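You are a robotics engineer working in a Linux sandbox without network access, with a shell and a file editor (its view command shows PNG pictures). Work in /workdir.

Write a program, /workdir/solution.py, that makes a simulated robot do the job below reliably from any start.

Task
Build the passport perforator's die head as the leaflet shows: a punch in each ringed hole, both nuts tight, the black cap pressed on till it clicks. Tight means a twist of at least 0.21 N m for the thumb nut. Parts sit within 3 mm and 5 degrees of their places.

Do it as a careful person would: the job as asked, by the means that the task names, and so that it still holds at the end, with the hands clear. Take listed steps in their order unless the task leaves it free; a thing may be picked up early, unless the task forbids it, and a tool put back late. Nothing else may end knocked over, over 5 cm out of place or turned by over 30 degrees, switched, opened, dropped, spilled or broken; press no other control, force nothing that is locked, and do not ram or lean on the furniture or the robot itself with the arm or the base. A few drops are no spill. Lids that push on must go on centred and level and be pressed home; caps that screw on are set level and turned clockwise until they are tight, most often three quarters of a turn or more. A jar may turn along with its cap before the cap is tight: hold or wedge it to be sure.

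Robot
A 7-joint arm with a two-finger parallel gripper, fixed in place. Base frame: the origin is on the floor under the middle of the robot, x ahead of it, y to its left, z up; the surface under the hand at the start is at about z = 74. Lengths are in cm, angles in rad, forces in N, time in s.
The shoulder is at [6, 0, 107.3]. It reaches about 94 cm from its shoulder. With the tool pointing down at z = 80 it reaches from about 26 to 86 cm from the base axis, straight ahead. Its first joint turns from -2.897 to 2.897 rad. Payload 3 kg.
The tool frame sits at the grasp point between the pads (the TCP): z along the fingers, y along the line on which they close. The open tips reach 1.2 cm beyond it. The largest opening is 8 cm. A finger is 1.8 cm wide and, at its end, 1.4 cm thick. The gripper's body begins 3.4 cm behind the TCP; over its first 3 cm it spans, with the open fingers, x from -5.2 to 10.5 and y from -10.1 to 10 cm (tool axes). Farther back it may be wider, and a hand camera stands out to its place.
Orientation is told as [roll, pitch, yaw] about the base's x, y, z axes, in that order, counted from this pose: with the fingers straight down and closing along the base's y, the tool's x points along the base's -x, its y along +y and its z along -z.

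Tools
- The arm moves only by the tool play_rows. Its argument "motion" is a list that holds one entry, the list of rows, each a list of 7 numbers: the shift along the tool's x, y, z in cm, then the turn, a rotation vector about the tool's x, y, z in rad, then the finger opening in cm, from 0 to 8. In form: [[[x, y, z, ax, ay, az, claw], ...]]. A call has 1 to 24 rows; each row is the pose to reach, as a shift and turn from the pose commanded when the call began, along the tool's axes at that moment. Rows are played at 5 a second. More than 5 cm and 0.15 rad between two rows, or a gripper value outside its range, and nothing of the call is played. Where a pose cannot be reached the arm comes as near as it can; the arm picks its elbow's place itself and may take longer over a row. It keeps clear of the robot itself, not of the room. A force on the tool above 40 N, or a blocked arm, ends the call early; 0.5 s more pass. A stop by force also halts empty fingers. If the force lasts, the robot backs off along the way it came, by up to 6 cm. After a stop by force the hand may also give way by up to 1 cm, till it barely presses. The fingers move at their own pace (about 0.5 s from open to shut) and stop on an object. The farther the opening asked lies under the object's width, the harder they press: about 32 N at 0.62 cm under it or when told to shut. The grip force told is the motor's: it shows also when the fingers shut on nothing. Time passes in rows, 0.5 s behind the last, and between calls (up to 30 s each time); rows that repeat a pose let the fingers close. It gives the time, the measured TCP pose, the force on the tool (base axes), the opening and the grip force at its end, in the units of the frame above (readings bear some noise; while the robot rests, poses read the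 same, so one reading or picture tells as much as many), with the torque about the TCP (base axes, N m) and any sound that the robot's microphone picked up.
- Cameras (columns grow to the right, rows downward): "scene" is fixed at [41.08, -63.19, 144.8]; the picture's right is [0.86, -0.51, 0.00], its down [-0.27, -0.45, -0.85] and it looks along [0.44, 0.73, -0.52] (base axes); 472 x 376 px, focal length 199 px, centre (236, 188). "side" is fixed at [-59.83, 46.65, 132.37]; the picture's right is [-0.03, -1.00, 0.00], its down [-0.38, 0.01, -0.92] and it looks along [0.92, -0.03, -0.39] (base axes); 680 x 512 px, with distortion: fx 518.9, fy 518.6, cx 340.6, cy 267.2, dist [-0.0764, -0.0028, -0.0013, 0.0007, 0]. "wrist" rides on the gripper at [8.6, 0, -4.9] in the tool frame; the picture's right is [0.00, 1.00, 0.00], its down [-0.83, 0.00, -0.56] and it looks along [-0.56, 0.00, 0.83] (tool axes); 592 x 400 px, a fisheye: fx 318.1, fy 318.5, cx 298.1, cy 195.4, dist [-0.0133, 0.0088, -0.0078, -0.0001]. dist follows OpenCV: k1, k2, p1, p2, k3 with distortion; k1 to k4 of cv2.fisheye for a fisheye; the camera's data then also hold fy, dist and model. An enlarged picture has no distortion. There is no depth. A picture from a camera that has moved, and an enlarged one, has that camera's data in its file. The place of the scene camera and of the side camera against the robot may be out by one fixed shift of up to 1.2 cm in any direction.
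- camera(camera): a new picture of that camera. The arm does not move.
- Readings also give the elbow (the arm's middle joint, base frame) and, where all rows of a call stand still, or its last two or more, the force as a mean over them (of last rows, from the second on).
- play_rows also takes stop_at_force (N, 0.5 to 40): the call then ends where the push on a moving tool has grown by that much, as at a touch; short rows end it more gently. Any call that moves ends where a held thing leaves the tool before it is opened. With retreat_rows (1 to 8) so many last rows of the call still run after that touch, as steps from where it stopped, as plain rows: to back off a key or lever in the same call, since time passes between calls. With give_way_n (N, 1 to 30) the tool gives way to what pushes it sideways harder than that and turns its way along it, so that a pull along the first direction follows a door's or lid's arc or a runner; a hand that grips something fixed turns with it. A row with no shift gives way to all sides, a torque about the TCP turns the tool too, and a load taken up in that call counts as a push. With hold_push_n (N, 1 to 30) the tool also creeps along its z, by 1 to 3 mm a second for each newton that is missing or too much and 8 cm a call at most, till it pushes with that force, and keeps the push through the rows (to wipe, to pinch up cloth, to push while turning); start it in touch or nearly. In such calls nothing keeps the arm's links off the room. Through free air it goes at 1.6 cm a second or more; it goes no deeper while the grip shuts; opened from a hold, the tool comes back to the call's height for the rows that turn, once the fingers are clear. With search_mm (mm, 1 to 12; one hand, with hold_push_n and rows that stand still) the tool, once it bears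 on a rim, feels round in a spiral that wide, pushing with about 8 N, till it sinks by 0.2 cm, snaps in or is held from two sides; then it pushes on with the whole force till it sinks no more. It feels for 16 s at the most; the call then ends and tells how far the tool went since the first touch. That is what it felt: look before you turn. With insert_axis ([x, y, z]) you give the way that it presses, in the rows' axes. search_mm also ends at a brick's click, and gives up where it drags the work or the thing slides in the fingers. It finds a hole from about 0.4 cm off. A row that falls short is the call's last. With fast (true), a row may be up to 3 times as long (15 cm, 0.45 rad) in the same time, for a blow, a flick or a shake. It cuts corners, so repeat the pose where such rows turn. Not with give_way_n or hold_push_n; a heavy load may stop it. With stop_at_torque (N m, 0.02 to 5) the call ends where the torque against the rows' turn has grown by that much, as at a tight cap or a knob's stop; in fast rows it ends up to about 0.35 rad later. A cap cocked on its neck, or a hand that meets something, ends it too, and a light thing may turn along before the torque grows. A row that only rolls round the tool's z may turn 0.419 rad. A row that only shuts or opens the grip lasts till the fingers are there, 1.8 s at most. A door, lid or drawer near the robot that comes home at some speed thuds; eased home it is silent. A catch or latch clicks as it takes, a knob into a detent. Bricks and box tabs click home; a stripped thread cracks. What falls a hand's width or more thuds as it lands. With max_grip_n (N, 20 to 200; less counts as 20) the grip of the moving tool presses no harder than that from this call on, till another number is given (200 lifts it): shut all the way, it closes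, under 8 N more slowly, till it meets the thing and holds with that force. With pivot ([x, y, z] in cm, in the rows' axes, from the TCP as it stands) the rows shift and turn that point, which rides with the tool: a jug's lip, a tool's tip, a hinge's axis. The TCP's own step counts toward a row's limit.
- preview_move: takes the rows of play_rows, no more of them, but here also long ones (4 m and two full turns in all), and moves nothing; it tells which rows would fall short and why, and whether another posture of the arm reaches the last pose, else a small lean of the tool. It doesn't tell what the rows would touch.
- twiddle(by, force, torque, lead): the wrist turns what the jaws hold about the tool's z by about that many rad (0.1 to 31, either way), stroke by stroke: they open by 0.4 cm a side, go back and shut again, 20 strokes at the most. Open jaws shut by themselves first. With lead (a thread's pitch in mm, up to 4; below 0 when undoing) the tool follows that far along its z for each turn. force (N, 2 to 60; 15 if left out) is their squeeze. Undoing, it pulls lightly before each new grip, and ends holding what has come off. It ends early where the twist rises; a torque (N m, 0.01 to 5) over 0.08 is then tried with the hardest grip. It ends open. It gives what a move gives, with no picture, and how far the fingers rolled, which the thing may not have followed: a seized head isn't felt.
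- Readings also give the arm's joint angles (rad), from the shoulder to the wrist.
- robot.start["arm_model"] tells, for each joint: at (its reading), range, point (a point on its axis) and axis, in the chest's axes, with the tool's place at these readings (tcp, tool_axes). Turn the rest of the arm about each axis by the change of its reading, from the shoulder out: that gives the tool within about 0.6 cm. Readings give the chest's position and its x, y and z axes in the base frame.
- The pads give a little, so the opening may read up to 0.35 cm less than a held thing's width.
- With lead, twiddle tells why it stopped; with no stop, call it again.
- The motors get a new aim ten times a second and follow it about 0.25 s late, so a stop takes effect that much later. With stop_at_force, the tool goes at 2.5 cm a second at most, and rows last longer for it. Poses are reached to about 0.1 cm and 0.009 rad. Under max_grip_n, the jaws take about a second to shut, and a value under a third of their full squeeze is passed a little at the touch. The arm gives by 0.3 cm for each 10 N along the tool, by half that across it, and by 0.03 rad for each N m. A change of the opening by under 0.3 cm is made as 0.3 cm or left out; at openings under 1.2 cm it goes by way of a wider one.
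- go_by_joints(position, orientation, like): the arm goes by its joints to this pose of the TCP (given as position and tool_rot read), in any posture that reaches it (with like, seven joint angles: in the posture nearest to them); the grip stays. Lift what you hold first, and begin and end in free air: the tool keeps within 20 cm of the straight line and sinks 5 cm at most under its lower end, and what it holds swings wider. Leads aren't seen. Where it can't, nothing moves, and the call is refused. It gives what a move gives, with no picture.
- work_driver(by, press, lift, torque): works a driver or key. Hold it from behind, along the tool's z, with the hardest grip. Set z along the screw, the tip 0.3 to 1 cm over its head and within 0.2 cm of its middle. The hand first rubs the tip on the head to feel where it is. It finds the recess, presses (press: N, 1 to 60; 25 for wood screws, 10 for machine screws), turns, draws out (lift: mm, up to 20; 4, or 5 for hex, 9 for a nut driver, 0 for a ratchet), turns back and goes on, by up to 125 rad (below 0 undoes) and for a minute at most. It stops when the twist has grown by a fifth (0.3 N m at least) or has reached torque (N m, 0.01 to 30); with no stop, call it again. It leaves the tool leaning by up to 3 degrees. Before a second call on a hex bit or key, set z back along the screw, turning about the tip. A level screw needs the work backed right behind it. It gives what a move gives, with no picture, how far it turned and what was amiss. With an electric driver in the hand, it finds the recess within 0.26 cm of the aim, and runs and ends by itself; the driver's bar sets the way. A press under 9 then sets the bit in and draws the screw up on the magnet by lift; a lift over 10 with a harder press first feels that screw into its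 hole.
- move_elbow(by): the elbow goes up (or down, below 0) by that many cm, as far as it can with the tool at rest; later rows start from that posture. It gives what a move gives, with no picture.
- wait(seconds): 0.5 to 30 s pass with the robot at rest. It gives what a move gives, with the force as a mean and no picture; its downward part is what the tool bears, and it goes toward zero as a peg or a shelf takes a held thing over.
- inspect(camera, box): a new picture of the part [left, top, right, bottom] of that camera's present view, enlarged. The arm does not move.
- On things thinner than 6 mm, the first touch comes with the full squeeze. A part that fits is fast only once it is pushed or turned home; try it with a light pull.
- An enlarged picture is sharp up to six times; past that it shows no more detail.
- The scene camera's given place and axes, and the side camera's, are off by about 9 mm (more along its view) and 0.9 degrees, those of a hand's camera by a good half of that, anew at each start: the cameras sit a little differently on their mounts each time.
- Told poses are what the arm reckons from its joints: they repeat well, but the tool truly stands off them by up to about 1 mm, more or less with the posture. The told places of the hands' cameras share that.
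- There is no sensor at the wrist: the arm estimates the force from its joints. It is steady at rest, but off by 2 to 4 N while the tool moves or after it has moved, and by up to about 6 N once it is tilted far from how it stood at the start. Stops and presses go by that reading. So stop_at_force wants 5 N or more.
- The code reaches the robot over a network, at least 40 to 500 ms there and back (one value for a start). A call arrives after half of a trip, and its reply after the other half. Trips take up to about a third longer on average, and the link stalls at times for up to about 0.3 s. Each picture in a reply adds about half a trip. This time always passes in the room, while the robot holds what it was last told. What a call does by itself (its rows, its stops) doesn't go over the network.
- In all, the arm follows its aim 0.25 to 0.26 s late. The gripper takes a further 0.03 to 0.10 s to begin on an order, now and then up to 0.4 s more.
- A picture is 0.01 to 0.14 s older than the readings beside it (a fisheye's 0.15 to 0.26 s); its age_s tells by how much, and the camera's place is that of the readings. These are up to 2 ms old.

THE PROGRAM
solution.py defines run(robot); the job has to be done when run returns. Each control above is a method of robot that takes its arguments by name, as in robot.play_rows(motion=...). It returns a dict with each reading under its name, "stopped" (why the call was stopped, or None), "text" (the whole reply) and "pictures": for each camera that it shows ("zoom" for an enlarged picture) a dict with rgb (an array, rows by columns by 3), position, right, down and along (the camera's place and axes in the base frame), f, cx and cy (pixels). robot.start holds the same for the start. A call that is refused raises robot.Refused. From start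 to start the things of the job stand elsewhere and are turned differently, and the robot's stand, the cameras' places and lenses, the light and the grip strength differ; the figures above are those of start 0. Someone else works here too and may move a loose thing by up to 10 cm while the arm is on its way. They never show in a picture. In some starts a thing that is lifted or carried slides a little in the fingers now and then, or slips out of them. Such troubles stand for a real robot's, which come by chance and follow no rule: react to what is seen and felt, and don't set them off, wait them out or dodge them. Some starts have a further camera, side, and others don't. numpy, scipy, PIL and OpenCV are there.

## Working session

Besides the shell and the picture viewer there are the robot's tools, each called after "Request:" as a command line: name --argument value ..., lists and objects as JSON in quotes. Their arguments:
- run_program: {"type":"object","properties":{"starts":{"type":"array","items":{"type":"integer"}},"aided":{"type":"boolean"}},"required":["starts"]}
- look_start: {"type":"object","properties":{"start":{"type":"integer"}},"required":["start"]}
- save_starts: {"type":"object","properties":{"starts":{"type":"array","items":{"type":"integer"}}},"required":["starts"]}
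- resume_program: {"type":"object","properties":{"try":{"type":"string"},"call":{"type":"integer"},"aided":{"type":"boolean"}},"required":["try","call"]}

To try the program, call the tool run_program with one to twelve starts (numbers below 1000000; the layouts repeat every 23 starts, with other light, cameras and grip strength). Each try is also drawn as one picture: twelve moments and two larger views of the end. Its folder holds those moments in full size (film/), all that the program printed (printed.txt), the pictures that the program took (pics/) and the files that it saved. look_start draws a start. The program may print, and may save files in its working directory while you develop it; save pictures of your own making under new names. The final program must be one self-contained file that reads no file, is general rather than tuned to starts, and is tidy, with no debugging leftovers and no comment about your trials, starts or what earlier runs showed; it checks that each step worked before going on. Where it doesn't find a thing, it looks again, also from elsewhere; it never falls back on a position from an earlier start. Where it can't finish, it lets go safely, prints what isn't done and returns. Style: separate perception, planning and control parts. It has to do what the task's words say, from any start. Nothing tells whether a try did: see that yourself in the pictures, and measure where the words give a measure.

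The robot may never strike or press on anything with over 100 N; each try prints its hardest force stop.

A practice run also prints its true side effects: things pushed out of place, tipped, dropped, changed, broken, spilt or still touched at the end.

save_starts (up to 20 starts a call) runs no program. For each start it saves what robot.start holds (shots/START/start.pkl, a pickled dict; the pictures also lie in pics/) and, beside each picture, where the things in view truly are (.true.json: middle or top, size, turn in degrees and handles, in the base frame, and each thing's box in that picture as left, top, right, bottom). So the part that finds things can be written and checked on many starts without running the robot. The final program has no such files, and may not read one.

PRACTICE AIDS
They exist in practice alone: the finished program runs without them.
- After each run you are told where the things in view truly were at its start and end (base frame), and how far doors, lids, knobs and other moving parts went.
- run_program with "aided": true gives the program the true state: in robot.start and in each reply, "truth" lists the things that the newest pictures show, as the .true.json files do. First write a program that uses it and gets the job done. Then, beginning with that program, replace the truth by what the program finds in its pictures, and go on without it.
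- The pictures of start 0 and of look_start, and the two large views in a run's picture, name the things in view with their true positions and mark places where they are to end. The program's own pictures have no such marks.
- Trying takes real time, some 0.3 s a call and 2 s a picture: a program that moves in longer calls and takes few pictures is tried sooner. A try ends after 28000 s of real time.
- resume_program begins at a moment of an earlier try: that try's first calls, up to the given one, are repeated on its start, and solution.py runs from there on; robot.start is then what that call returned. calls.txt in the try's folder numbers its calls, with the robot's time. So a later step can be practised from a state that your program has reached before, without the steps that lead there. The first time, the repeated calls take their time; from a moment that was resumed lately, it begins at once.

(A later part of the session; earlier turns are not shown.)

```bash
cd /workdir && cat src/00_head.py src/10_geometry.py src/20_parts.py src/30_views.py
```

```text
"""Builds the passport perforator's die head.

Perception fits models of the parts to the wrist camera's pictures, planning finds grasps and
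paths that keep clear of the other things, and control carries the leaflet's steps out and
checks each of them.
"""
import copy
import itertools
from collections import Counter
from dataclasses import dataclass
from functools import partial

import cv2
import numpy as np
from scipy.linalg import block_diag
from scipy.ndimage import gaussian_filter1d, maximum_filter
from scipy.optimize import least_squares
from scipy.spatial import ConvexHull, cKDTree
from scipy.spatial.transform import Rotation

# =====================================================================================
# Geometry (cm, rad)
# =====================================================================================

UP = np.array([0.0, 0.0, 1.0])
FINGERS_DOWN = np.diag([-1.0, 1.0, -1.0])


def turn(vector):
    """The rotation matrix of a rotation vector."""
    return cv2.Rodrigues(np.asarray(vector, float))[0]


def turn_vector(matrix):
    return Rotation.from_matrix(matrix).as_rotvec()


def unit(vectors):
    return vectors / (np.linalg.norm(vectors, axis=-1, keepdims=True) + 1e-12)


def wrap(angle, middle=0.0, period=2 * np.pi):
    return (angle - middle + period / 2) % period - period / 2 + middle


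class Pose:
    """A rigid transform; calling it maps points."""

    def __init__(self, p=(0, 0, 0), R=None):
        self.p = np.array(p, float)
        self.R = np.eye(3) if R is None else np.array(R, float)

    @classmethod
    def of(cls, vector):
        """From a shift and a rotation vector."""
        return cls(vector[:3], turn(vector[3:6]))

    @classmethod
    def level(cls, x, y, z, yaw=0.0):
        return cls((x, y, z), turn(yaw * UP))

    def __matmul__(self, other):
        return Pose(self(other.p), self.R @ other.R)

    def __call__(self, points):
        return np.asarray(points) @ self.R.T + self.p

    def inverse(self):
        return Pose(-self.R.T @ self.p, self.R.T)

    def squared(self):
        """With the rounding errors taken out of its axes."""
        return Pose(self.p, Rotation.from_matrix(self.R).as_matrix())

    def shifted(self, shift):
        return Pose(self.p + shift, self.R)

    def raised(self, height):
        return self.shifted(height * UP)

    def nudged(self, vector):
        """Shifted and turned about its own origin, along the parent frame's axes."""
        return Pose(self.p + vector[:3], turn(vector[3:6]) @ self.R)

    def toward(self, other, share):
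        step = np.r_[other.p - self.p, turn_vector(other.R @ self.R.T)]
        return self.nudged(step * share)

    def distance(self, other):
        return np.linalg.norm(self.p - other.p)

    def angle(self, other):
        return np.arccos(np.clip((np.trace(self.R.T @ other.R) - 1) / 2, -1, 1))

    @property
    def yaw(self):
        return np.arctan2(self.R[1, 0], self.R[0, 0])

    @property
    def tilt(self):
        return np.arccos(np.clip(self.R[2, 2], -1, 1))


def hand_axes(yaw, pitch=0.0, roll=0.0):
    """Tool axes; at yaw 0 the camera is on the -x side, and a pitch above 0 lifts it."""
    return turn(yaw * UP) @ turn((roll, pitch, 0)) @ FINGERS_DOWN


def hand_yaw(axes):
    return np.arctan2(-axes[1, 0] - axes[0, 1], axes[1, 1] - axes[0, 0])


def hand_angles(axes):
    """Yaw, pitch and roll of tool axes: the inverse of hand_axes."""
    yaw = hand_yaw(axes)
    roll, pitch, _ = turn_vector(turn(-yaw * UP) @ axes @ FINGERS_DOWN)
    return yaw, pitch, roll
# =====================================================================================
# The parts and the hand: solids for planning, edges for seeing
# =====================================================================================

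TABLE = 74.0


def crossing(points, rays, axis, low, high):
    """Where rays enter and leave the layer between two values of one coordinate."""
    slope = np.where(abs(rays[:, axis]) < 1e-9, 1e-9, rays[:, axis])
    a, b = (low - points[:, axis]) / slope, (high - points[:, axis]) / slope
    return np.minimum(a, b), np.maximum(a, b)


class Box:
    """A solid with faces along the axes."""

    def __init__(self, xs, ys, zs):
        self.low, self.high = np.sort([xs, ys, zs], axis=1).T.astype(float)

    def grown(self, margin):
        return Box(*np.c_[self.low - margin, self.high + margin])

    def corners(self):
        return np.array(list(itertools.product(*zip(self.low, self.high))))

    def surface(self, spacing):
        ticks = [np.linspace(a, b, int((b - a) / spacing) + 2) for a, b in zip(self.low, self.high)]
        grid = np.stack(np.meshgrid(*ticks), -1).reshape(-1, 3)
        return grid[((grid == self.low) | (grid == self.high)).any(1)]

    def distance(self, points):
        return np.linalg.norm(np.maximum(np.maximum(self.low - points, points - self.high), 0), axis=-1)

    def blocks(self, points, rays, margin):
        layers = np.array([crossing(points, rays, k, self.low[k] - margin, self.high[k] + margin) for k in range(3)])
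        return np.maximum(layers[:, 0].max(0), 0) < np.minimum(layers[:, 1].min(0), 1)

    def silhouette(self, eye):
        return []


class Cylinder:
    """An upright solid cylinder."""

    def __init__(self, radius, bottom, top, x=0.0, y=0.0):
        self.radius, self.bottom, self.top, self.centre = radius, bottom, top, np.array([x, y])

    def grown(self, margin):
        return Cylinder(self.radius + margin, self.bottom - margin, self.top + margin, *self.centre)

    def surface(self, spacing):
        rings = [(self.radius, z) for z in np.linspace(self.bottom, self.top, int((self.top - self.bottom) / spacing) + 2)]
        rings += [(r, z) for r in np.arange(0, self.radius, spacing) for z in (self.bottom, self.top)]
        return np.vstack([circle(r, z, *self.centre, count=int(9 * r / spacing) + 2)[0] for r, z in rings])

    def distance(self, points):
        outward = np.linalg.norm(points[..., :2] - self.centre, axis=-1) - self.radius
        upward = np.maximum(self.bottom - points[..., 2], points[..., 2] - self.top)
        return np.hypot(np.maximum(outward, 0), np.maximum(upward, 0))

    def blocks(self, points, rays, margin):
        enter, leave = crossing(points, rays, 2, self.bottom - margin, self.top + margin)
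        off, flat = points[:, :2] - self.centre, rays[:, :2]
        a, b = (flat * flat).sum(1) + 1e-12, (off * flat).sum(1)
        root = np.sqrt(np.maximum(b * b - a * ((off * off).sum(1) - (self.radius + margin) ** 2), 0))
        return np.maximum(np.maximum(enter, (-b - root) / a), 0) < np.minimum(np.minimum(leave, (root - b) / a), 1)

    def silhouette(self, eye):
        """The two lines in which the wall ends as seen from an eye, with fewer points if they are seen end-on."""
        off = eye[:2] - self.centre
        side = np.arccos(min(1, self.radius / (np.linalg.norm(off) + 1e-9)))
        spacing = max(0.16, 0.055 * abs(eye[2] - self.top) / (np.linalg.norm(off) + 1e-9))
        lines = []
        for angle in np.arctan2(off[1], off[0]) + np.array([-side, side]):
            x, y = self.centre + self.radius * np.array([np.cos(angle), np.sin(angle)])
            lines.append(line((x, y, self.bottom), (x, y, self.top), spacing))
        return lines


def circle(radius, z, x=0.0, y=0.0, count=None):
    """Points on a level circle, and its direction at each."""
    angles = np.linspace(0, 2 * np.pi, count or int(8 + 24 * radius), endpoint=False)
    cos, sin = np.cos(angles), np.sin(angles)
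    return np.c_[x + radius * cos, y + radius * sin, z + 0 * cos], np.c_[-sin, cos, 0 * cos]


def line(start, end, spacing=0.4):
    """Points on a line, and its direction at each."""
    start, span = np.array(start, float), np.subtract(end, start)
    count = int(np.linalg.norm(span) / spacing) + 1
    return start + span * (np.arange(count)[:, None] + 0.5) / count, np.tile(unit(span), (count, 1))


def rectangle(half_x, half_y, z, x=0.0, y=0.0):
    corners = [(x + i * half_x, y + j * half_y, z) for i, j in ((1, 1), (-1, 1), (-1, -1), (1, -1))]
    return [line(corners[k - 1], corners[k]) for k in range(4)]


def joined(curves):
    return np.vstack([points for points, _ in curves]), np.vstack([ways for _, ways in curves])


class Shape:
    """A kind of thing, with its origin in the middle of its underside.

    `top` are the edges that show from above, `edges` the further ones; `paint` tells how well
    colours suit it, as a number from 0 to 1.
    """

    def __init__(self, name, solids, top=(), edges=(), paint=None, spacing=0.4, count=1):
        self.name, self.solids, self.paint, self.count = name, solids, paint, count
        self.top, self.edges = list(top), list(top) + list(edges)
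        self.cloud = np.vstack([solid.surface(spacing) for solid in solids])
        self.core = np.vstack([solid.grown(-0.14).surface(spacing) for solid in solids])
        self.bounds = Box(*np.c_[self.cloud.min(0), self.cloud.max(0)])
        self.height = self.bounds.high[2]
        self.radius = np.linalg.norm(self.cloud[:, :2], axis=1).max()
        self.round = all(isinstance(solid, Cylinder) for solid in solids)

    def blocks(self, points, eye, margin):
        return np.any([solid.blocks(points, eye - points, margin) for solid in self.solids], axis=0)

    def outline(self, eye):
        """The edge points that show from an eye, and the edges' directions."""
        points, ways = joined(self.edges + [curve for solid in self.solids for curve in solid.silhouette(eye)])
        seen = ~self.blocks(points, eye, -0.012)
        return points[seen], ways[seen]


@dataclass(eq=False)
class Thing:
    shape: Shape
    pose: Pose

    @property
    def middle(self):
        return self.pose(UP * self.shape.height / 2)

    def cloud(self):
        return self.pose(self.shape.cloud)

    def reached(self, points, depth):
        """Whether any of the points lies that deep in the thing."""
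        local = self.pose.inverse()(points)
        return any(solid.grown(-depth).distance(local).min() == 0 for solid in self.shape.solids)

    def hides(self, points, eye, margin=-0.012):
        back = self.pose.inverse()
        return self.shape.blocks(back(points), back(eye), margin)


class Group:
    """Things that move as one, seen as one shape with the origin of the first."""

    name, paint, round = "stack", None, False

    def __init__(self, things):
        self.members = [Thing(thing.shape, things[0].pose.inverse() @ thing.pose) for thing in things]
        self.radius, self.height = things[0].shape.radius, things[0].shape.height

    def outline(self, eye):
        curves = [(member.pose, member.shape.outline(member.pose.inverse()(eye))) for member in self.members]
        points, ways = joined([(pose(points), ways @ pose.R.T) for pose, (points, ways) in curves])
        seen = ~np.any([member.hides(points, eye) for member in self.members], axis=0)
        return points[seen], ways[seen]


def ramp(value, low, high):
    return np.clip((value - low) / (high - low), 0, 1)


def painted(*colour, hue=0.3, gloss=0.0):
    """Tells how well colours match this one, give or take some hue; a glossy one varies more in brightness."""
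    def match(rgb):
        ratios = np.log((rgb + 8.0) / (np.array(colour, np.float32) + 8.0))
        return ramp(np.ptp(ratios, axis=-1), 2 * hue, hue) * ramp(abs(ratios.mean(-1)) - gloss, 0.8, 0.45)
    return match


TABLE_COLOUR = (200, 175, 135)
TABLE_PAINT = painted(*TABLE_COLOUR, hue=0.08, gloss=0.4)
POSTS = (-7.0, 7.0)
POST_TOP = 9.0
SHANK = 2.8
PLATE_LENGTH, PLATE_WIDTH = 16.6, 5.6
HOLES = [(2.1 * i, 1.8 * j) for i in range(-2, 3) for j in (-1, 0, 1)]
RINGED_HOLES = [(2.1 * i, 1.8 * j) for i in range(-2, 3) for j in (-1, 0, 1) if (i + j) % 2]


def plate(name, thickness, paint, top=(), edges=(), solids=()):
    half_x, half_y = PLATE_LENGTH / 2, PLATE_WIDTH / 2
    top = [*rectangle(half_x, half_y, thickness), *(circle(0.445, thickness, x) for x in POSTS), *top]
    body = Box((-half_x, half_x), (-half_y, half_y), (0, thickness))
    return Shape(name, [body, *solids], top, [*rectangle(half_x, half_y, 0), *edges], paint)


SHOE = Shape("die shoe",
             [Box((-8.97, 8.97), (-3.97, 3.97), (0, 1.8)), *(Cylinder(0.39, 1.8, 8.85, x) for x in POSTS)],
             rectangle(8.97, 3.97, 1.8),
             [*rectangle(8.97, 3.97, 0), *(circle(r, z, x) for x in POSTS for r, z in ((0.39, 1.8), (0.39, 8.85), (0.3, POST_TOP)))],
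             painted(119, 113, 105))
DIE_PLATE = plate("die plate", 0.6, painted(46, 53, 70, gloss=0.25), *([circle(0.325, z, *hole) for hole in HOLES] for z in (0.6, 0)))
HOLDER = plate("punch holder", 1.0, painted(212, 156, 60),
               [circle(0.754 if hole in RINGED_HOLES else 0.325, 1.0, *hole) for hole in HOLES],
               [circle(r, 1.0, *hole) for hole in RINGED_HOLES for r in (0.325, 0.462)])
BACKING_PLATE = plate("backing plate", 0.6, painted(82, 152, 83), edges=[circle(0.8, 0.6), circle(0.8, 1.55), circle(0.65, 1.7)],
                      solids=[Cylinder(0.8, 0.6, 1.55)])
SPRING = Shape("spring", [Cylinder(1.0, 0, 2.5)], [circle(1.0, 2.5), circle(0.45, 2.5)], [circle(1.0, 0), circle(0.45, 0)],
               painted(186, 72, 58), count=2)
PUNCH = Shape("punch", [Cylinder(0.3, 0, SHANK), Cylinder(0.64, SHANK, 3.8)], [circle(0.62, 3.8)], [circle(0.64, SHANK)],
              painted(165, 156, 144, hue=0.115, gloss=0.1), count=8)
EMPTY_HOLE = Shape("empty hole", [Box((-0.3, 0.3), (-0.3, 0.3), (-0.5, -0.1))], [circle(0.325, 0), circle(0.462, 0)])
NUT = Shape("thumb nut", [Cylinder(0.8, 0, 0.5), Cylinder(1.39, 0.5, 1.5)], [circle(1.39, 1.5), circle(0.425, 1.5)],
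            [circle(1.39, 0.5), circle(0.8, 0), circle(0.425, 0)], painted(150, 108, 36, gloss=0.45), count=2)
CAP = Shape("cap", [Cylinder(1.4, 0, 1.6), Cylinder(0.6, 1.6, 1.9)], [circle(1.4, 1.6)], [circle(1.4, 0)], painted(73, 66, 60))

BLOCK = Shape("punch block", [Box((-7.2, 7.2), (-3.6, 3.6), (0, 2.4))],
              [*rectangle(7.2, 3.6, 2.4), *(circle(0.33, 2.4, x, y) for x in (-5.4, -1.8, 1.8, 5.4) for y in (-2, 2))],
              rectangle(7.2, 3.6, 0), painted(74, 68, 64), 0.6)
REST = Shape("plate rest",
             [*(Box((x - 0.6, x + 0.6), (-12.5, 12.5), (0, 1.4)) for x in (-6.2, 6.2)),
              *(Box((-5.6, 5.6), (y - 0.8, y + 0.8), (0, 0.6)) for y in (-10.5, 10.5))],
             [*rectangle(0.6, 12.5, 1.4, -6.2), *rectangle(0.6, 12.5, 1.4, 6.2),
              *rectangle(5.6, 0.8, 0.6, 0, -10.5), *rectangle(5.6, 0.8, 0.6, 0, 10.5)])
LEAFLET_LEAN = np.radians(30)
LEAFLET = Shape("leaflet", [Box((-21, 21), (0, 0.4), (0.5, 30.5)), Box((-21, 21), (0.4, 17), (2, 11))], [],
                [line((-21, 0, 0.5), (21, 0, 0.5), 1), *(line((x, 0, 0.5), (x, 0, 24), 0.5) for x in (-21, 21))], spacing=1.2)

PLATES = (DIE_PLATE, HOLDER, BACKING_PLATE)
REVERSIBLE = (SPRING, DIE_PLATE)


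def alike(pose, shape, turns=36):
    """The poses in which a part looks the same as in this one."""
    sides = [pose] + [pose @ Pose(shape.height * UP, turn((np.pi, 0, 0)))] * (shape in REVERSIBLE)
    yaws = np.linspace(0, 2 * np.pi, turns if shape.round else 2, endpoint=False)
    return [side @ Pose.level(0, 0, 0, yaw) for side in sides for yaw in yaws]


@dataclass(eq=False)
class Seat:
    """Where a part goes on its base.

    It begins to engage `entry` over that place, may drop home from `drop` over it, and is later
    screwed down by `sink`.
    """
    shape: Shape
    base: Shape
    place: tuple
    entry: float
    drop: float
    sink: float = 0.0

    def pose(self, base):
        return base.pose @ Pose(self.place)

    def holds(self, thing, base):
        """Whether a part of the right shape sits here, on a base of the right shape."""
        def close(pose):
            x, y, z = thing.pose.p - pose.p
            return np.hypot(x, y) < 0.3 and -0.45 - self.sink < z < 0.45 and thing.pose.angle(pose) < 0.15

        return thing.shape is self.shape and base.shape is self.base and any(map(close, alike(self.pose(base), self.shape)))


SEATS = [Seat(DIE_PLATE, SHOE, (0, 0, 1.8), 7.2, 1.5),
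         *(Seat(SPRING, SHOE, (x, 0, 2.4), 6.6, 2.4) for x in POSTS),
         Seat(HOLDER, SHOE, (0, 0, 4.9), 4.1, 0.6),
         *(Seat(PUNCH, HOLDER, (*hole, -1.8), SHANK, 1.5) for hole in RINGED_HOLES),
         Seat(BACKING_PLATE, SHOE, (0, 0, 6.9), 2.1, 0.15),
         *(Seat(NUT, SHOE, (x, 0, 8.25), 0.75, 0.0, 0.75) for x in POSTS),
         Seat(CAP, BACKING_PLATE, (0, 0, 0.7), 1.0, 0.0)]
NICHES = SEATS + [Seat(PUNCH, HOLDER, (*hole, -1.8), SHANK, 1.5) for hole in HOLES if hole not in RINGED_HOLES]

CAMERA_PLACE = np.array([8.6, 0, -4.9])
CAMERA_AHEAD = np.array([-0.5625, 0, 0.8268])
CAMERA_SLANT = 0.597


def finger_boxes(gap):
    """The fingers in the tool's frame at an opening; the tips come first."""
    steps = [(0.9, 0.0, 1.45, -0.6, 1.2), (1.0, 0.3, 2.0, -1.4, -0.6), (1.1, 0.3, 2.8, -3.4, -1.4)]
    return [Box((-half, half), (side * (gap / 2 + inner), side * (gap / 2 + outer)), (top, bottom))
            for half, inner, outer, top, bottom in steps for side in (-1, 1)]


def finger_fronts(gap):
    """The edges that the finger tips turn to the camera, in the tool's frame."""
    ends = [((0.1, 0.93), (0.85, 0.93)), ((0.92, -0.4), (0.92, 0.85)), ((1.415, -0.4), (1.415, 0.7))]
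    edges = [line(*((0.958, side * (gap / 2 + y), z) for y, z in pair), 0.12) for pair in ends for side in (-1, 1)]
    return Shape("fingers", finger_boxes(gap)[:2], edges)


HAND_BOXES = [Box((-2.2, 2.2), (-10.2, 10.2), (-5.2, -3.4)), Box((-3.3, 3.3), (-10.4, 10.4), (-10.6, -5.2)),
              Box((-5.3, -2.2), (-3.5, 3.5), (-10.6, -4.3)), Box((7.2, 11.4), (-2.2, 2.2), (-9.2, -4.4)),
              Box((3.0, 10.0), (-2.0, 2.0), (-12.0, -7.0)), Box((-5.5, 5.5), (-5.5, 5.5), (-27.0, -10.6))]


# =====================================================================================
# Perception
# =====================================================================================


class Mount:
    """Where the wrist camera sits on the tool, and the factors that take out its colour cast."""

    def __init__(self, tool, picture):
        axes = np.array([picture["right"], picture["down"], picture["along"]]).T
        self.nominal = tool.inverse() @ Pose(picture["position"], Rotation.from_matrix(axes).as_matrix())
        self.pose = self.nominal
        self.lens = Lens(picture)
        self.balance = np.ones(3, np.float32)


class Lens:
    """Maps between a picture's pixels and directions in the camera's frame."""

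    def __init__(self, picture):
        self.focal = np.array([picture["f"], picture.get("fy", picture["f"])])
        self.centre = np.array([picture["cx"], picture["cy"]])
        self.size = np.array(picture["rgb"].shape[1::-1])
        self.fisheye = np.array(picture["dist"]) if picture.get("model") == "fisheye" else None

    def pixels(self, points):
        side, depth = points[..., :2], points[..., 2:]
        if self.fisheye is None:
            return side / np.maximum(depth, 1e-3) * self.focal + self.centre
        radius = np.hypot(side[..., :1], side[..., 1:]) + 1e-9
        angle = np.minimum(np.arctan2(radius, depth), 1.4)
        bent = angle * np.polyval([*self.fisheye[::-1], 1], angle * angle)
        return side * (bent / radius) * self.focal + self.centre

    def rays(self, pixels):
        flat = (pixels - self.centre) / self.focal
        if self.fisheye is not None:
            flat = cv2.fisheye.undistortPoints(flat[None], np.eye(3), self.fisheye)[0]
        return unit(np.c_[flat, np.ones(len(flat))])

    def covers(self, pixels, border=3):
        return ((pixels >= border) & (pixels < self.size - 1 - border)).all(-1)


class Outlook:
    """What the wrist camera can see from a pose of the hand, past the fingers and their load."""

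    def __init__(self, tool, gap, mount, load=None):
        self.tool, self.gap, self.mount, self.lens = tool, gap, mount, mount.lens
        self.screens = finger_boxes(gap) + HAND_BOXES[:1]
        self.carried = [Thing(load.thing.shape, tool @ load.grip)] if load else []

    @property
    def camera(self):
        return self.tool @ self.mount.pose

    def pixels(self, points):
        return self.lens.pixels(self.camera.inverse()(points))

    def shows(self, points):
        """Which points are in the picture and not behind the hand or its load."""
        local = self.tool.inverse()(points)
        hidden = [box.blocks(local, self.mount.pose.p - local, -0.03) for box in self.screens]
        hidden += [thing.hides(points, self.camera.p, 0.08) for thing in self.carried]
        return self.lens.covers(self.pixels(points)) & ~np.any(hidden, axis=0) & (points[:, 2] > TABLE - 0.6)


class View(Outlook):
    """An outlook with its picture."""

    def __init__(self, picture, *outlook):
        super().__init__(*outlook)
        self.rgb = np.ascontiguousarray(picture["rgb"])
        self.lens = Lens(picture)

    def but(self, **changes):
        """A copy with some of the attributes changed."""
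        view = copy.copy(self)
        vars(view).update(changes)
        return view

    def cover(self, clouds):
        """A mask of the pixels that convex bodies cover, each given by points."""
        mask = np.zeros(self.rgb.shape[:2], np.uint8)
        for local in map(self.camera.inverse(), clouds):
            ahead = local[unit(local)[:, 2] > 0.3]
            if len(ahead):
                corners = unit(ahead[cv2.convexHull((ahead[:, :2] / ahead[:, 2:]).astype(np.float32), returnPoints=False)[:, 0]])
                rim = np.linspace(corners, np.roll(corners, -1, axis=0), 10, axis=1).reshape(-1, 3)
                cv2.fillPoly(mask, [np.rint(self.lens.pixels(rim)).astype(np.int32)], 1)
        return mask

    def uncovered(self, things=()):
        """A mask of the pixels that neither the hand nor the things cover."""
        fingers = [self.tool(box.grown(0.25).surface(0.5)) for box in finger_boxes(self.gap)]
        return 1 - self.cover(fingers + [thing.cloud() for thing in [*things, *self.carried]])

    def without(self, things, table):
        """A copy of the view in which all that the things, the table or the room account for has the table's colour."""
        colours = self.rgb * self.mount.balance
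        known = np.maximum(TABLE_PAINT(colours), 1 - cv2.erode(self.cover([table.cloud]), np.ones((15, 15), np.uint8)))
        solids = [(thing, solid) for thing in things for solid in thing.shape.solids]
        for thing, solid in sorted(solids, key=lambda pair: pair[0].pose(pair[1].surface(2.0))[:, 2].max()):
            paint, margin = thing.shape.paint, 1.0 if thing.shape is LEAFLET else 0.2
            inside, near = (self.cover([thing.pose(solid.grown(grow).surface(1.0))]) > 0 for grow in (-0.15, margin))
            known[inside] = 0
            known[near] = np.max([known[near], *(paint(colours[near] * light) for light in (0.8, 1.8))], axis=0) if paint else 1
        blended = self.rgb + (TABLE_COLOUR - colours) / self.mount.balance * known[..., None]
        return self.but(rgb=np.clip(blended, 0, 255).astype(np.uint8))
```

```bash
cd /workdir && cat src/35_fit.py src/37_calib.py src/40_detect.py
```

```text
def edge_field(rgb):
    """For each pixel, how clearly an edge runs there: the doubled angle's cosine and sine."""
    smooth = cv2.GaussianBlur(rgb.astype(np.float32), (0, 0), 0.7)
    dx, dy = (cv2.Sobel(smooth, -1, *order, scale=1 / 8) for order in ((1, 0), (0, 1)))
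    total = np.ones((1, 3), np.float32)
    xx, yy, xy = (cv2.transform(product, total) for product in (dx * dx, dy * dy, dx * dy))
    level = 2 * cv2.GaussianBlur(xx + yy, (0, 0), 2.0) + 12.0
    return cv2.merge([(xx - yy) / level, 2 * xy / level])


def sample(image, pixels, method=cv2.INTER_LINEAR):
    """The image's values at a table of pixels."""
    return cv2.remap(image, pixels.astype(np.float32), None, method)


class Sighting:
    """A thing's edges as one view would show them, less what the hand and other things hide."""

    def __init__(self, view, shape, pose, others):
        self.view, self.shape, self.pose = view, shape, pose
        self.others = [other for other in others if other.pose.distance(pose) < other.shape.radius + shape.radius + 12]
        eye = view.camera.p
        points, ways = shape.outline(pose.inverse()(eye))
        world = pose(points)
        seen = self.shows(world)
        self.share = seen.mean()
        self.points = points[seen]
        self.pixels = view.pixels(world[seen])
        self.along = unit(view.pixels(pose(self.points + 0.01 * ways[seen])) - self.pixels)
        self.across = np.c_[-self.along[:, 1], self.along[:, 0]]
        self.scale = view.lens.focal[0] / np.linalg.norm(pose(UP * shape.height / 2) - eye)

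    def shows(self, points):
        hidden = [other.hides(points, self.view.camera.p) for other in self.others]
        return self.view.shows(points) & ~np.any(hidden, axis=0)

    def colours(self, points):
        """The picture's colours at those of the points that show."""
        columns, rows = np.rint(self.view.pixels(points[self.shows(points)])).astype(int).T
        return self.view.rgb[rows, columns] * self.view.mount.balance

    def agreement(self, shifts, turns, blur):
        """For each nudge of the pose, the summed edge response; edges are smeared by blur (cm)."""
        back = self.view.camera.inverse()
        arms = (self.points @ self.pose.R.T) @ (back.R @ turns).transpose(0, 2, 1)
        pixels = self.view.lens.pixels(arms + back(self.pose.p + shifts)[:, None])
        low = np.clip(self.pixels.min(0) - 4 * blur * self.scale - 12, 0, None).astype(int)
        high = (self.pixels.max(0) + 4 * blur * self.scale + 12).astype(int)
        shrink = max(1, int(blur * self.scale / 1.5))
        crop = self.view.rgb[low[1]:high[1], low[0]:high[0]]
        crop = cv2.resize(crop, None, fx=1 / shrink, fy=1 / shrink, interpolation=cv2.INTER_AREA)
        smear = max(0.5, blur * self.scale / shrink)
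        field = cv2.GaussianBlur(edge_field(crop), (0, 0), smear) * np.hypot(1, smear / 0.9)
        found = sample(field, (pixels - low + 0.5) / shrink - 0.5)
        x, y = self.across.T
        return np.minimum(found[..., 0] * (x * x - y * y) + found[..., 1] * (2 * x * y), 1).sum(1)

    def nearest_edges(self, reach):
        """For each point, whether the picture has an edge within reach (cm), and its pixel."""
        span = max(2.5, reach * self.scale)
        steps = np.arange(-np.ceil(span) - 3, np.ceil(span) + 3.1, 0.5)
        across = self.pixels[:, None] + steps[:, None] * self.across[:, None]
        profile = sum(sample(self.view.rgb, across + k * self.along[:, None], cv2.INTER_CUBIC).astype(np.float32)
                      for k in (-1.5, -0.5, 0.5, 1.5)) / 4
        slope = np.linalg.norm(gaussian_filter1d(profile, 1.9, axis=1, order=1), axis=2) * 2
        before, here, after = slope[:, :-2], slope[:, 1:-1], slope[:, 2:]
        merit = ((here >= before) & (here > after) & (here > 2)) * np.sqrt(here) * np.exp(-1.4 * (steps[1:-1] / span) ** 2)
        best = np.arange(len(merit)), merit.argmax(1)
        bend = np.minimum(before[best] - 2 * here[best] + after[best], -1e-6)
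        offsets = steps[1:-1][best[1]] + 0.25 * (before[best] - after[best]) / bend
        return merit[best] > 0, self.pixels + offsets[:, None] * self.across

    def equations(self, reach):
        """A row for each edge found: how its miss grows with nudges of the thing and the mount, and the miss."""
        found, edges = self.nearest_edges(reach)
        camera = self.view.camera
        local = camera.inverse()(self.pose(self.points))
        moved = np.array([self.view.lens.pixels(local + 1e-3 * axis) for axis in np.eye(3)])
        pull = ((moved - self.pixels) * self.across).sum(2).T / 1e-3
        push = pull @ camera.R.T
        misses = ((self.pixels - edges) * self.across).sum(1)
        rows = np.c_[push, np.cross(self.points @ self.pose.R.T, push), -pull, np.cross(pull, local), misses]
        return rows[found] / (0.3 + 0.25 * reach * self.scale)


def robust_step(slopes, misses, start):
    """The step that shrinks most misses and keeps start + step small."""
    step = np.zeros(len(start))
    for _ in range(4):
        weights = 0.25 / (1 + (misses + slopes @ step) ** 2)
        weighted = slopes.T * weights
        step = -np.linalg.solve(weighted @ slopes + np.eye(len(start)), weighted @ misses + start)
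    return step


class Matcher:
    """Fits a shape to views.

    A doubt is six spreads: shifts and turns along the given axes, about a pivot that lies by
    the given offset from the thing's origin.
    """

    def __init__(self, shape, views, others=(), axes=np.eye(3), pivot=np.zeros(3)):
        self.shape, self.views, self.others = shape, views, others
        self.axes = np.kron(np.eye(2), axes)
        self.axes[:3, 3:] = np.cross(pivot, axes.T).T

    def sightings(self, pose):
        middle = pose(UP * self.shape.height / 2)
        near = [view for view in self.views
                if view.lens.covers(view.pixels(middle), -self.shape.radius * view.lens.focal[0] / view.camera.distance(pose))]
        found = [Sighting(view, self.shape, pose, self.others) for view in near]
        found = sorted((s for s in found if len(s.points) > 7), key=lambda s: -s.scale * s.share)
        return found[:7]

    def evidence(self, pose):
        """How many outline points the views bear out, and how many they should show."""
        sightings = self.sightings(pose)
        found = sum(s.agreement(np.zeros((1, 3)), np.eye(3)[None], 0.03)[0] for s in sightings)
        return found, sum(len(s.points) for s in sightings) + 5

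    def best(self, poses):
        """The pose that accounts for most edges, earlier ones first, and its support, from about 0 to 1."""
        found, expected = np.array([self.evidence(pose) for pose in poses]).T
        k = np.argmax(found - 0.3 * expected - 0.01 * expected.max() * np.arange(len(poses)))
        return poses[k], found[k] / expected[k]

    def paint(self, pose):
        """How much of the thing's body shows in its colour."""
        colours = np.vstack([np.zeros((0, 3))] + [s.colours(pose(self.shape.core)) for s in self.sightings(pose)])
        return self.shape.paint(colours).sum() / (len(colours) + 5) if self.shape.paint else 1.0

    def search(self, pose, doubt, tries=400):
        """The best pose within a few doubts: rounds of ever closer random nudges."""
        random = np.random.default_rng(0)
        doubt = np.array(doubt, float)
        lever = max(self.shape.radius, self.shape.height / 2)
        size = max(doubt[:3].max(), lever * doubt[3:].max() / 2)
        best, share = np.zeros((1, 6)), 1.0
        while share * size > 0.05:
            centre = pose.nudged(self.axes @ best[0])
            sightings = self.sightings(centre)
            nudges = np.vstack([best, best[np.arange(tries) % len(best)] + random.normal(size=(tries, 6)) * doubt * share])
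            nudges = np.clip(nudges, -3 * doubt, 3 * doubt)
            relative = (nudges - best[0]) @ self.axes.T
            turns = Rotation.from_rotvec(relative[:, 3:]).as_matrix()
            score = sum((s.agreement(relative[:, :3], turns, 0.45 * share * size + 0.03) for s in sightings), np.zeros(len(nudges)))
            best = nudges[np.argsort(-score, kind="stable")[:12]]
            share *= 0.62
        return pose.nudged(self.axes @ best[0])

    def equations(self, pose, reach):
        return np.vstack([np.zeros((0, 13))] + [s.equations(reach) for s in self.sightings(pose)])

    def refine(self, pose, doubt, reaches=(0.15, 0.08, 0.04), start=None):
        """The pose that lays the outline on the nearest edges; the doubt counts from the given pose."""
        basis = self.axes * np.array(doubt, float)
        nudge = np.zeros(6)
        if start is not None:
            nudge = np.linalg.pinv(basis) @ np.r_[start.p - pose.p, turn_vector(start.R @ pose.R.T)]
        for reach in reaches:
            rows = self.equations(pose.nudged(basis @ nudge), reach)
            nudge += robust_step(rows[:, :6] @ basis, rows[:, 12], nudge)
        return pose.nudged(basis @ nudge)

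    def fit(self, pose, doubt):
        """The fitted pose and its support."""
        return self.best([self.refine(pose, doubt, start=start) for start in (pose, self.search(pose, doubt))])
def match_features(views):
    """Rays to the same spots in pairs of views: the two views' numbers and the two rays."""
    sift, matcher = cv2.SIFT_create(500, contrastThreshold=0.02), cv2.BFMatcher()
    found = []
    for view in views:
        keys, looks = sift.detectAndCompute(view.rgb, view.uncovered())
        found.append((view.lens.rays(np.array([key.pt for key in keys]) - 0.25), looks) if len(keys) > 8 else None)
    matches = []
    for i, j in itertools.combinations(range(len(views)), 2):
        if found[i] and found[j] and 5 < views[i].camera.distance(views[j].camera) < 36:
            pairs = matcher.knnMatch(found[i][1], found[j][1], k=2)
            matches += [(i, j, *found[i][0][best.queryIdx], *found[j][0][best.trainIdx])
                        for best, second in pairs if best.distance < 0.7 * second.distance]
    matches = np.array(matches).reshape(-1, 8)
    return matches[:, 0].astype(int), matches[:, 1].astype(int), matches[:, 2:5], matches[:, 5:]


def centre_on_fingers(mount, views):
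    """Shifts the mount so that the fingers, which stand still in all views, show where they are."""
    still = views[0].but(screens=[], rgb=np.median([view.rgb for view in views], axis=0).astype(np.uint8))
    matcher = Matcher(finger_fronts(still.gap), [still], axes=still.camera.R)
    pose, support = matcher.fit(still.tool, (0.25, 0.25, 0.6, 0, 0, 0))
    if support > 0.6:
        mount.pose = mount.pose.shifted(-still.tool.inverse()(pose.p))


def calibrate(mount, views):
    """Sets the mount so that matched rays meet, those to the floor at its height; returns the spots where they do."""
    first, second, first_rays, second_rays = match_features(views)

    def triangulate(on_tool):
        cameras = [view.tool @ on_tool for view in views]
        places, axes = np.array([c.p for c in cameras]), np.array([c.R for c in cameras])
        a = np.einsum("nij,nj->ni", axes[first], first_rays)
        b = np.einsum("nij,nj->ni", axes[second], second_rays)
        base, normal = places[second] - places[first], np.cross(a, b)
        spread = np.hypot(*(np.linalg.norm(np.cross(base, ray), axis=1) for ray in (a, b)))
        depth = (np.cross(base, b) * normal).sum(1) / (normal * normal).sum(1)
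        miss = (base * normal).sum(1) / spread * mount.lens.focal[0]
        return miss, depth, places[first] + a * depth[:, None]

    def errors(change):
        miss, _, spots = triangulate(mount.nominal @ Pose.of(change))
        return np.r_[miss[use], 0.35 * spots[on_floor, 2], 0.3 * change / doubt]

    change = np.zeros(6)
    doubt = np.array([1, 1, 1, 0.02, 0.02, 0.02])
    for scale in (4.0, 1.2, 0.5):
        miss, depth, spots = triangulate(mount.nominal @ Pose.of(change))
        use = (abs(miss) < 4 * scale) & (depth > 5)
        on_floor = use & (abs(spots[:, 2]) < 3 + 2 * scale)
        change = least_squares(errors, change, loss="cauchy", f_scale=scale, x_scale=doubt).x
    mount.pose = mount.nominal @ Pose.of(change)
    centre_on_fingers(mount, views)
    miss, depth, spots = triangulate(mount.pose)
    return spots[(abs(miss) < 0.8) & (depth > 5)]


def adjust(mount, views, things, doubt):
    """Corrects the mount, by the fingers and by things that stand on the table, and the things' places with it."""
    level = np.array([0.3, 0.3, 0, 0, 0, 0.03])
    fingers = finger_fronts(views[0].gap)
    for reach in (0.35, 0.25, 0.15, 0.1, 0.06):
        blocks = [Matcher(thing.shape, views, [t for t in things if t is not thing]).equations(thing.pose, reach)
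                  for thing in things]
        on_hand = np.vstack([Sighting(view, fingers, view.tool, []).equations(min(reach, 0.2)) for view in views[::2]])
        rows = np.vstack(blocks + [on_hand])
        slopes = np.c_[rows[:, 6:12] * doubt, block_diag(*(block[:, :6] * level for block in blocks), on_hand[:, :0])]
        steps = robust_step(slopes, rows[:, 12], np.zeros(slopes.shape[1])).reshape(-1, 6)
        mount.pose = mount.pose @ Pose.of(steps[0] * doubt)
        for thing, step in zip(things, steps[1:]):
            thing.pose = thing.pose.nudged(step * level)
class Overview:
    """The views laid over each other on level planes above a floor: edges at a plane's height coincide."""

    CELL = 0.2
    HEIGHTS = (0.7, 1.6, 2.45, 3.7)

    def __init__(self, views, low, high, hiding=(), floor=TABLE):
        self.origin, self.floor = np.array(low, float), floor
        self.size = tuple(int(n) for n in (np.array(high) - low) / self.CELL)
        self.edges = np.zeros((len(self.HEIGHTS), *self.size[::-1], 3), np.float32)
        self.colour = np.zeros((*self.size[::-1], 4), np.float32)
        for view in views:
            self.add(view, hiding)
        self.coverage = self.colour[..., 3]
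        self.colour = self.colour[..., :3] / (self.coverage[..., None] + 1e-3) * views[0].mount.balance
        self.edges = self.edges[..., :2] / (self.edges[..., 2:] + 0.6)

    def add(self, view, hiding):
        foot, above = view.camera.p[:2], view.camera.p[2] - self.floor
        half = 300
        cell = 1.15 * above / half
        offsets = np.stack(np.meshgrid(*[np.arange(-half, half + 1, 10) * cell] * 2), -1)
        coarse = view.pixels(np.dstack([foot + offsets, np.full(offsets.shape[:2], self.floor)]))
        grid = np.stack(np.meshgrid(*[np.arange(2 * half + 1, dtype=np.float32) / 10] * 2), -1)
        pixels = sample(coarse.astype(np.float32), grid)
        plan = sample(view.rgb, pixels, cv2.INTER_CUBIC)
        weight = cv2.erode(sample(view.uncovered(hiding), pixels, cv2.INTER_NEAREST), np.ones((9, 9), np.uint8))
        weight = weight * ramp(np.hypot(*(grid * 10 - half).T), half, 0.6 * half).astype(np.float32)
        edges = cv2.GaussianBlur(np.dstack([edge_field(plan) * weight[..., None], weight]), (0, 0), 0.7)

        def laid(image, height):
            zoom = cell * (1 - height / above) / self.CELL
            shift = (foot - self.origin) / self.CELL - zoom * half
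            return cv2.warpAffine(image, np.c_[zoom * np.eye(2), shift], self.size)

        for plane, height in zip(self.edges, self.HEIGHTS):
            plane += laid(edges, height)
        self.colour += laid(np.dstack([plan * weight[..., None], weight]), 1.2)

    def response(self, planes, curves, pose, coarseness):
        """At each cell, how well the curves' edges show, turned as in the pose and set there."""
        points, ways = joined(curves)
        points, ways = pose(points), unit((ways @ pose.R.T)[:, :2])
        levels = abs(points[:, 2:] - self.HEIGHTS).argmin(1)
        half = int(abs(points[:, :2]).max() / (self.CELL * coarseness)) + 2
        kernels = np.zeros((len(planes), 2, 2 * half + 1, 2 * half + 1), np.float32)
        cells = points[:, :2] / (self.CELL * coarseness) + half
        for corner in itertools.product((0, 1), repeat=2):
            near = np.floor(cells).astype(int) + corner
            share = (1 - abs(cells - near)).prod(1) / len(points)
            np.add.at(kernels, (levels, 0, *near.T[::-1]), share * (ways[:, 1] ** 2 - ways[:, 0] ** 2))
            np.add.at(kernels, (levels, 1, *near.T[::-1]), share * -2 * ways[:, 0] * ways[:, 1])
        return coarseness * sum(cv2.filter2D(planes[level][k], -1, kernels[level, k]) for level in set(levels) for k in (0, 1))

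    def spread(self, plane, shape, pose, coarseness):
        """At each cell, a plane's mean under the shape, turned as in the pose and set there."""
        outline = pose(shape.cloud)[:, :2] * 0.85 / (self.CELL * coarseness)
        half = int(abs(outline).max()) + 1
        kernel = np.zeros((2 * half + 1,) * 2, np.float32)
        cv2.fillConvexPoly(kernel, cv2.convexHull(np.rint(outline + half).astype(np.int32)), 1)
        return cv2.filter2D(plane, -1, kernel / kernel.sum())

    def candidates(self, shape, postures, count, taken, table):
        """The likeliest poses of a shape in any of the postures, over the table and away from things already found."""
        coarseness = 1 if shape.radius < 3 else 2
        unexplained = 1 - self.footprints(taken)
        planes = [[shrunk(plane[..., k] * unexplained, coarseness) for k in (0, 1)] for plane in self.edges]
        paint = shape.paint and shape.paint(shrunk(self.colour, coarseness)).astype(np.float32)
        best, choice = -1, 0
        for k, (pose, curves) in enumerate(postures):
            score = self.response(planes, curves, pose, coarseness)
            too_thin = shape is PUNCH and pose.tilt < 0.5 and pose.p[2] > -1
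            if shape.paint and not too_thin:
                score *= 0.15 + 0.85 * self.spread(paint, shape, pose, coarseness)
            choice, best = np.where(score > best, k, choice), np.maximum(score, best)
        rows, columns = np.nonzero((best == maximum_filter(best, 7)) & (best > 0.02))
        places = self.origin + (np.c_[columns, rows] * coarseness + (coarseness - 1) / 2) * self.CELL
        order = [k for k in np.argsort(-best[rows, columns]) if table.inset(places[k]) > -1.5][:count]
        return [postures[choice[rows[k], columns[k]]][0].shifted((*places[k], self.floor)) for k in order]

    def table_colour(self):
        """The colour of the table top, which is the large bright area."""
        colours = self.colour[self.coverage > 0.5]
        brightness = colours.sum(1)
        return np.median(colours[brightness > np.percentile(brightness, 70)], axis=0)

    def footprints(self, things):
        """A mask of the cells where the things rise over the floor."""
        mask = np.zeros(self.size[::-1], np.float32)
        for points in (thing.pose(solid.surface(0.6)) for thing in things for solid in thing.shape.solids):
            if points[:, 2].max() > self.floor + 0.3:
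                cv2.fillConvexPoly(mask, cv2.convexHull(np.rint((points[:, :2] - self.origin) / self.CELL).astype(np.int32)), 1)
        return cv2.dilate(mask, np.ones((3, 3), np.uint8))


def shrunk(image, factor):
    return image if factor == 1 else cv2.resize(image, None, fx=1 / factor, fy=1 / factor, interpolation=cv2.INTER_AREA)
```

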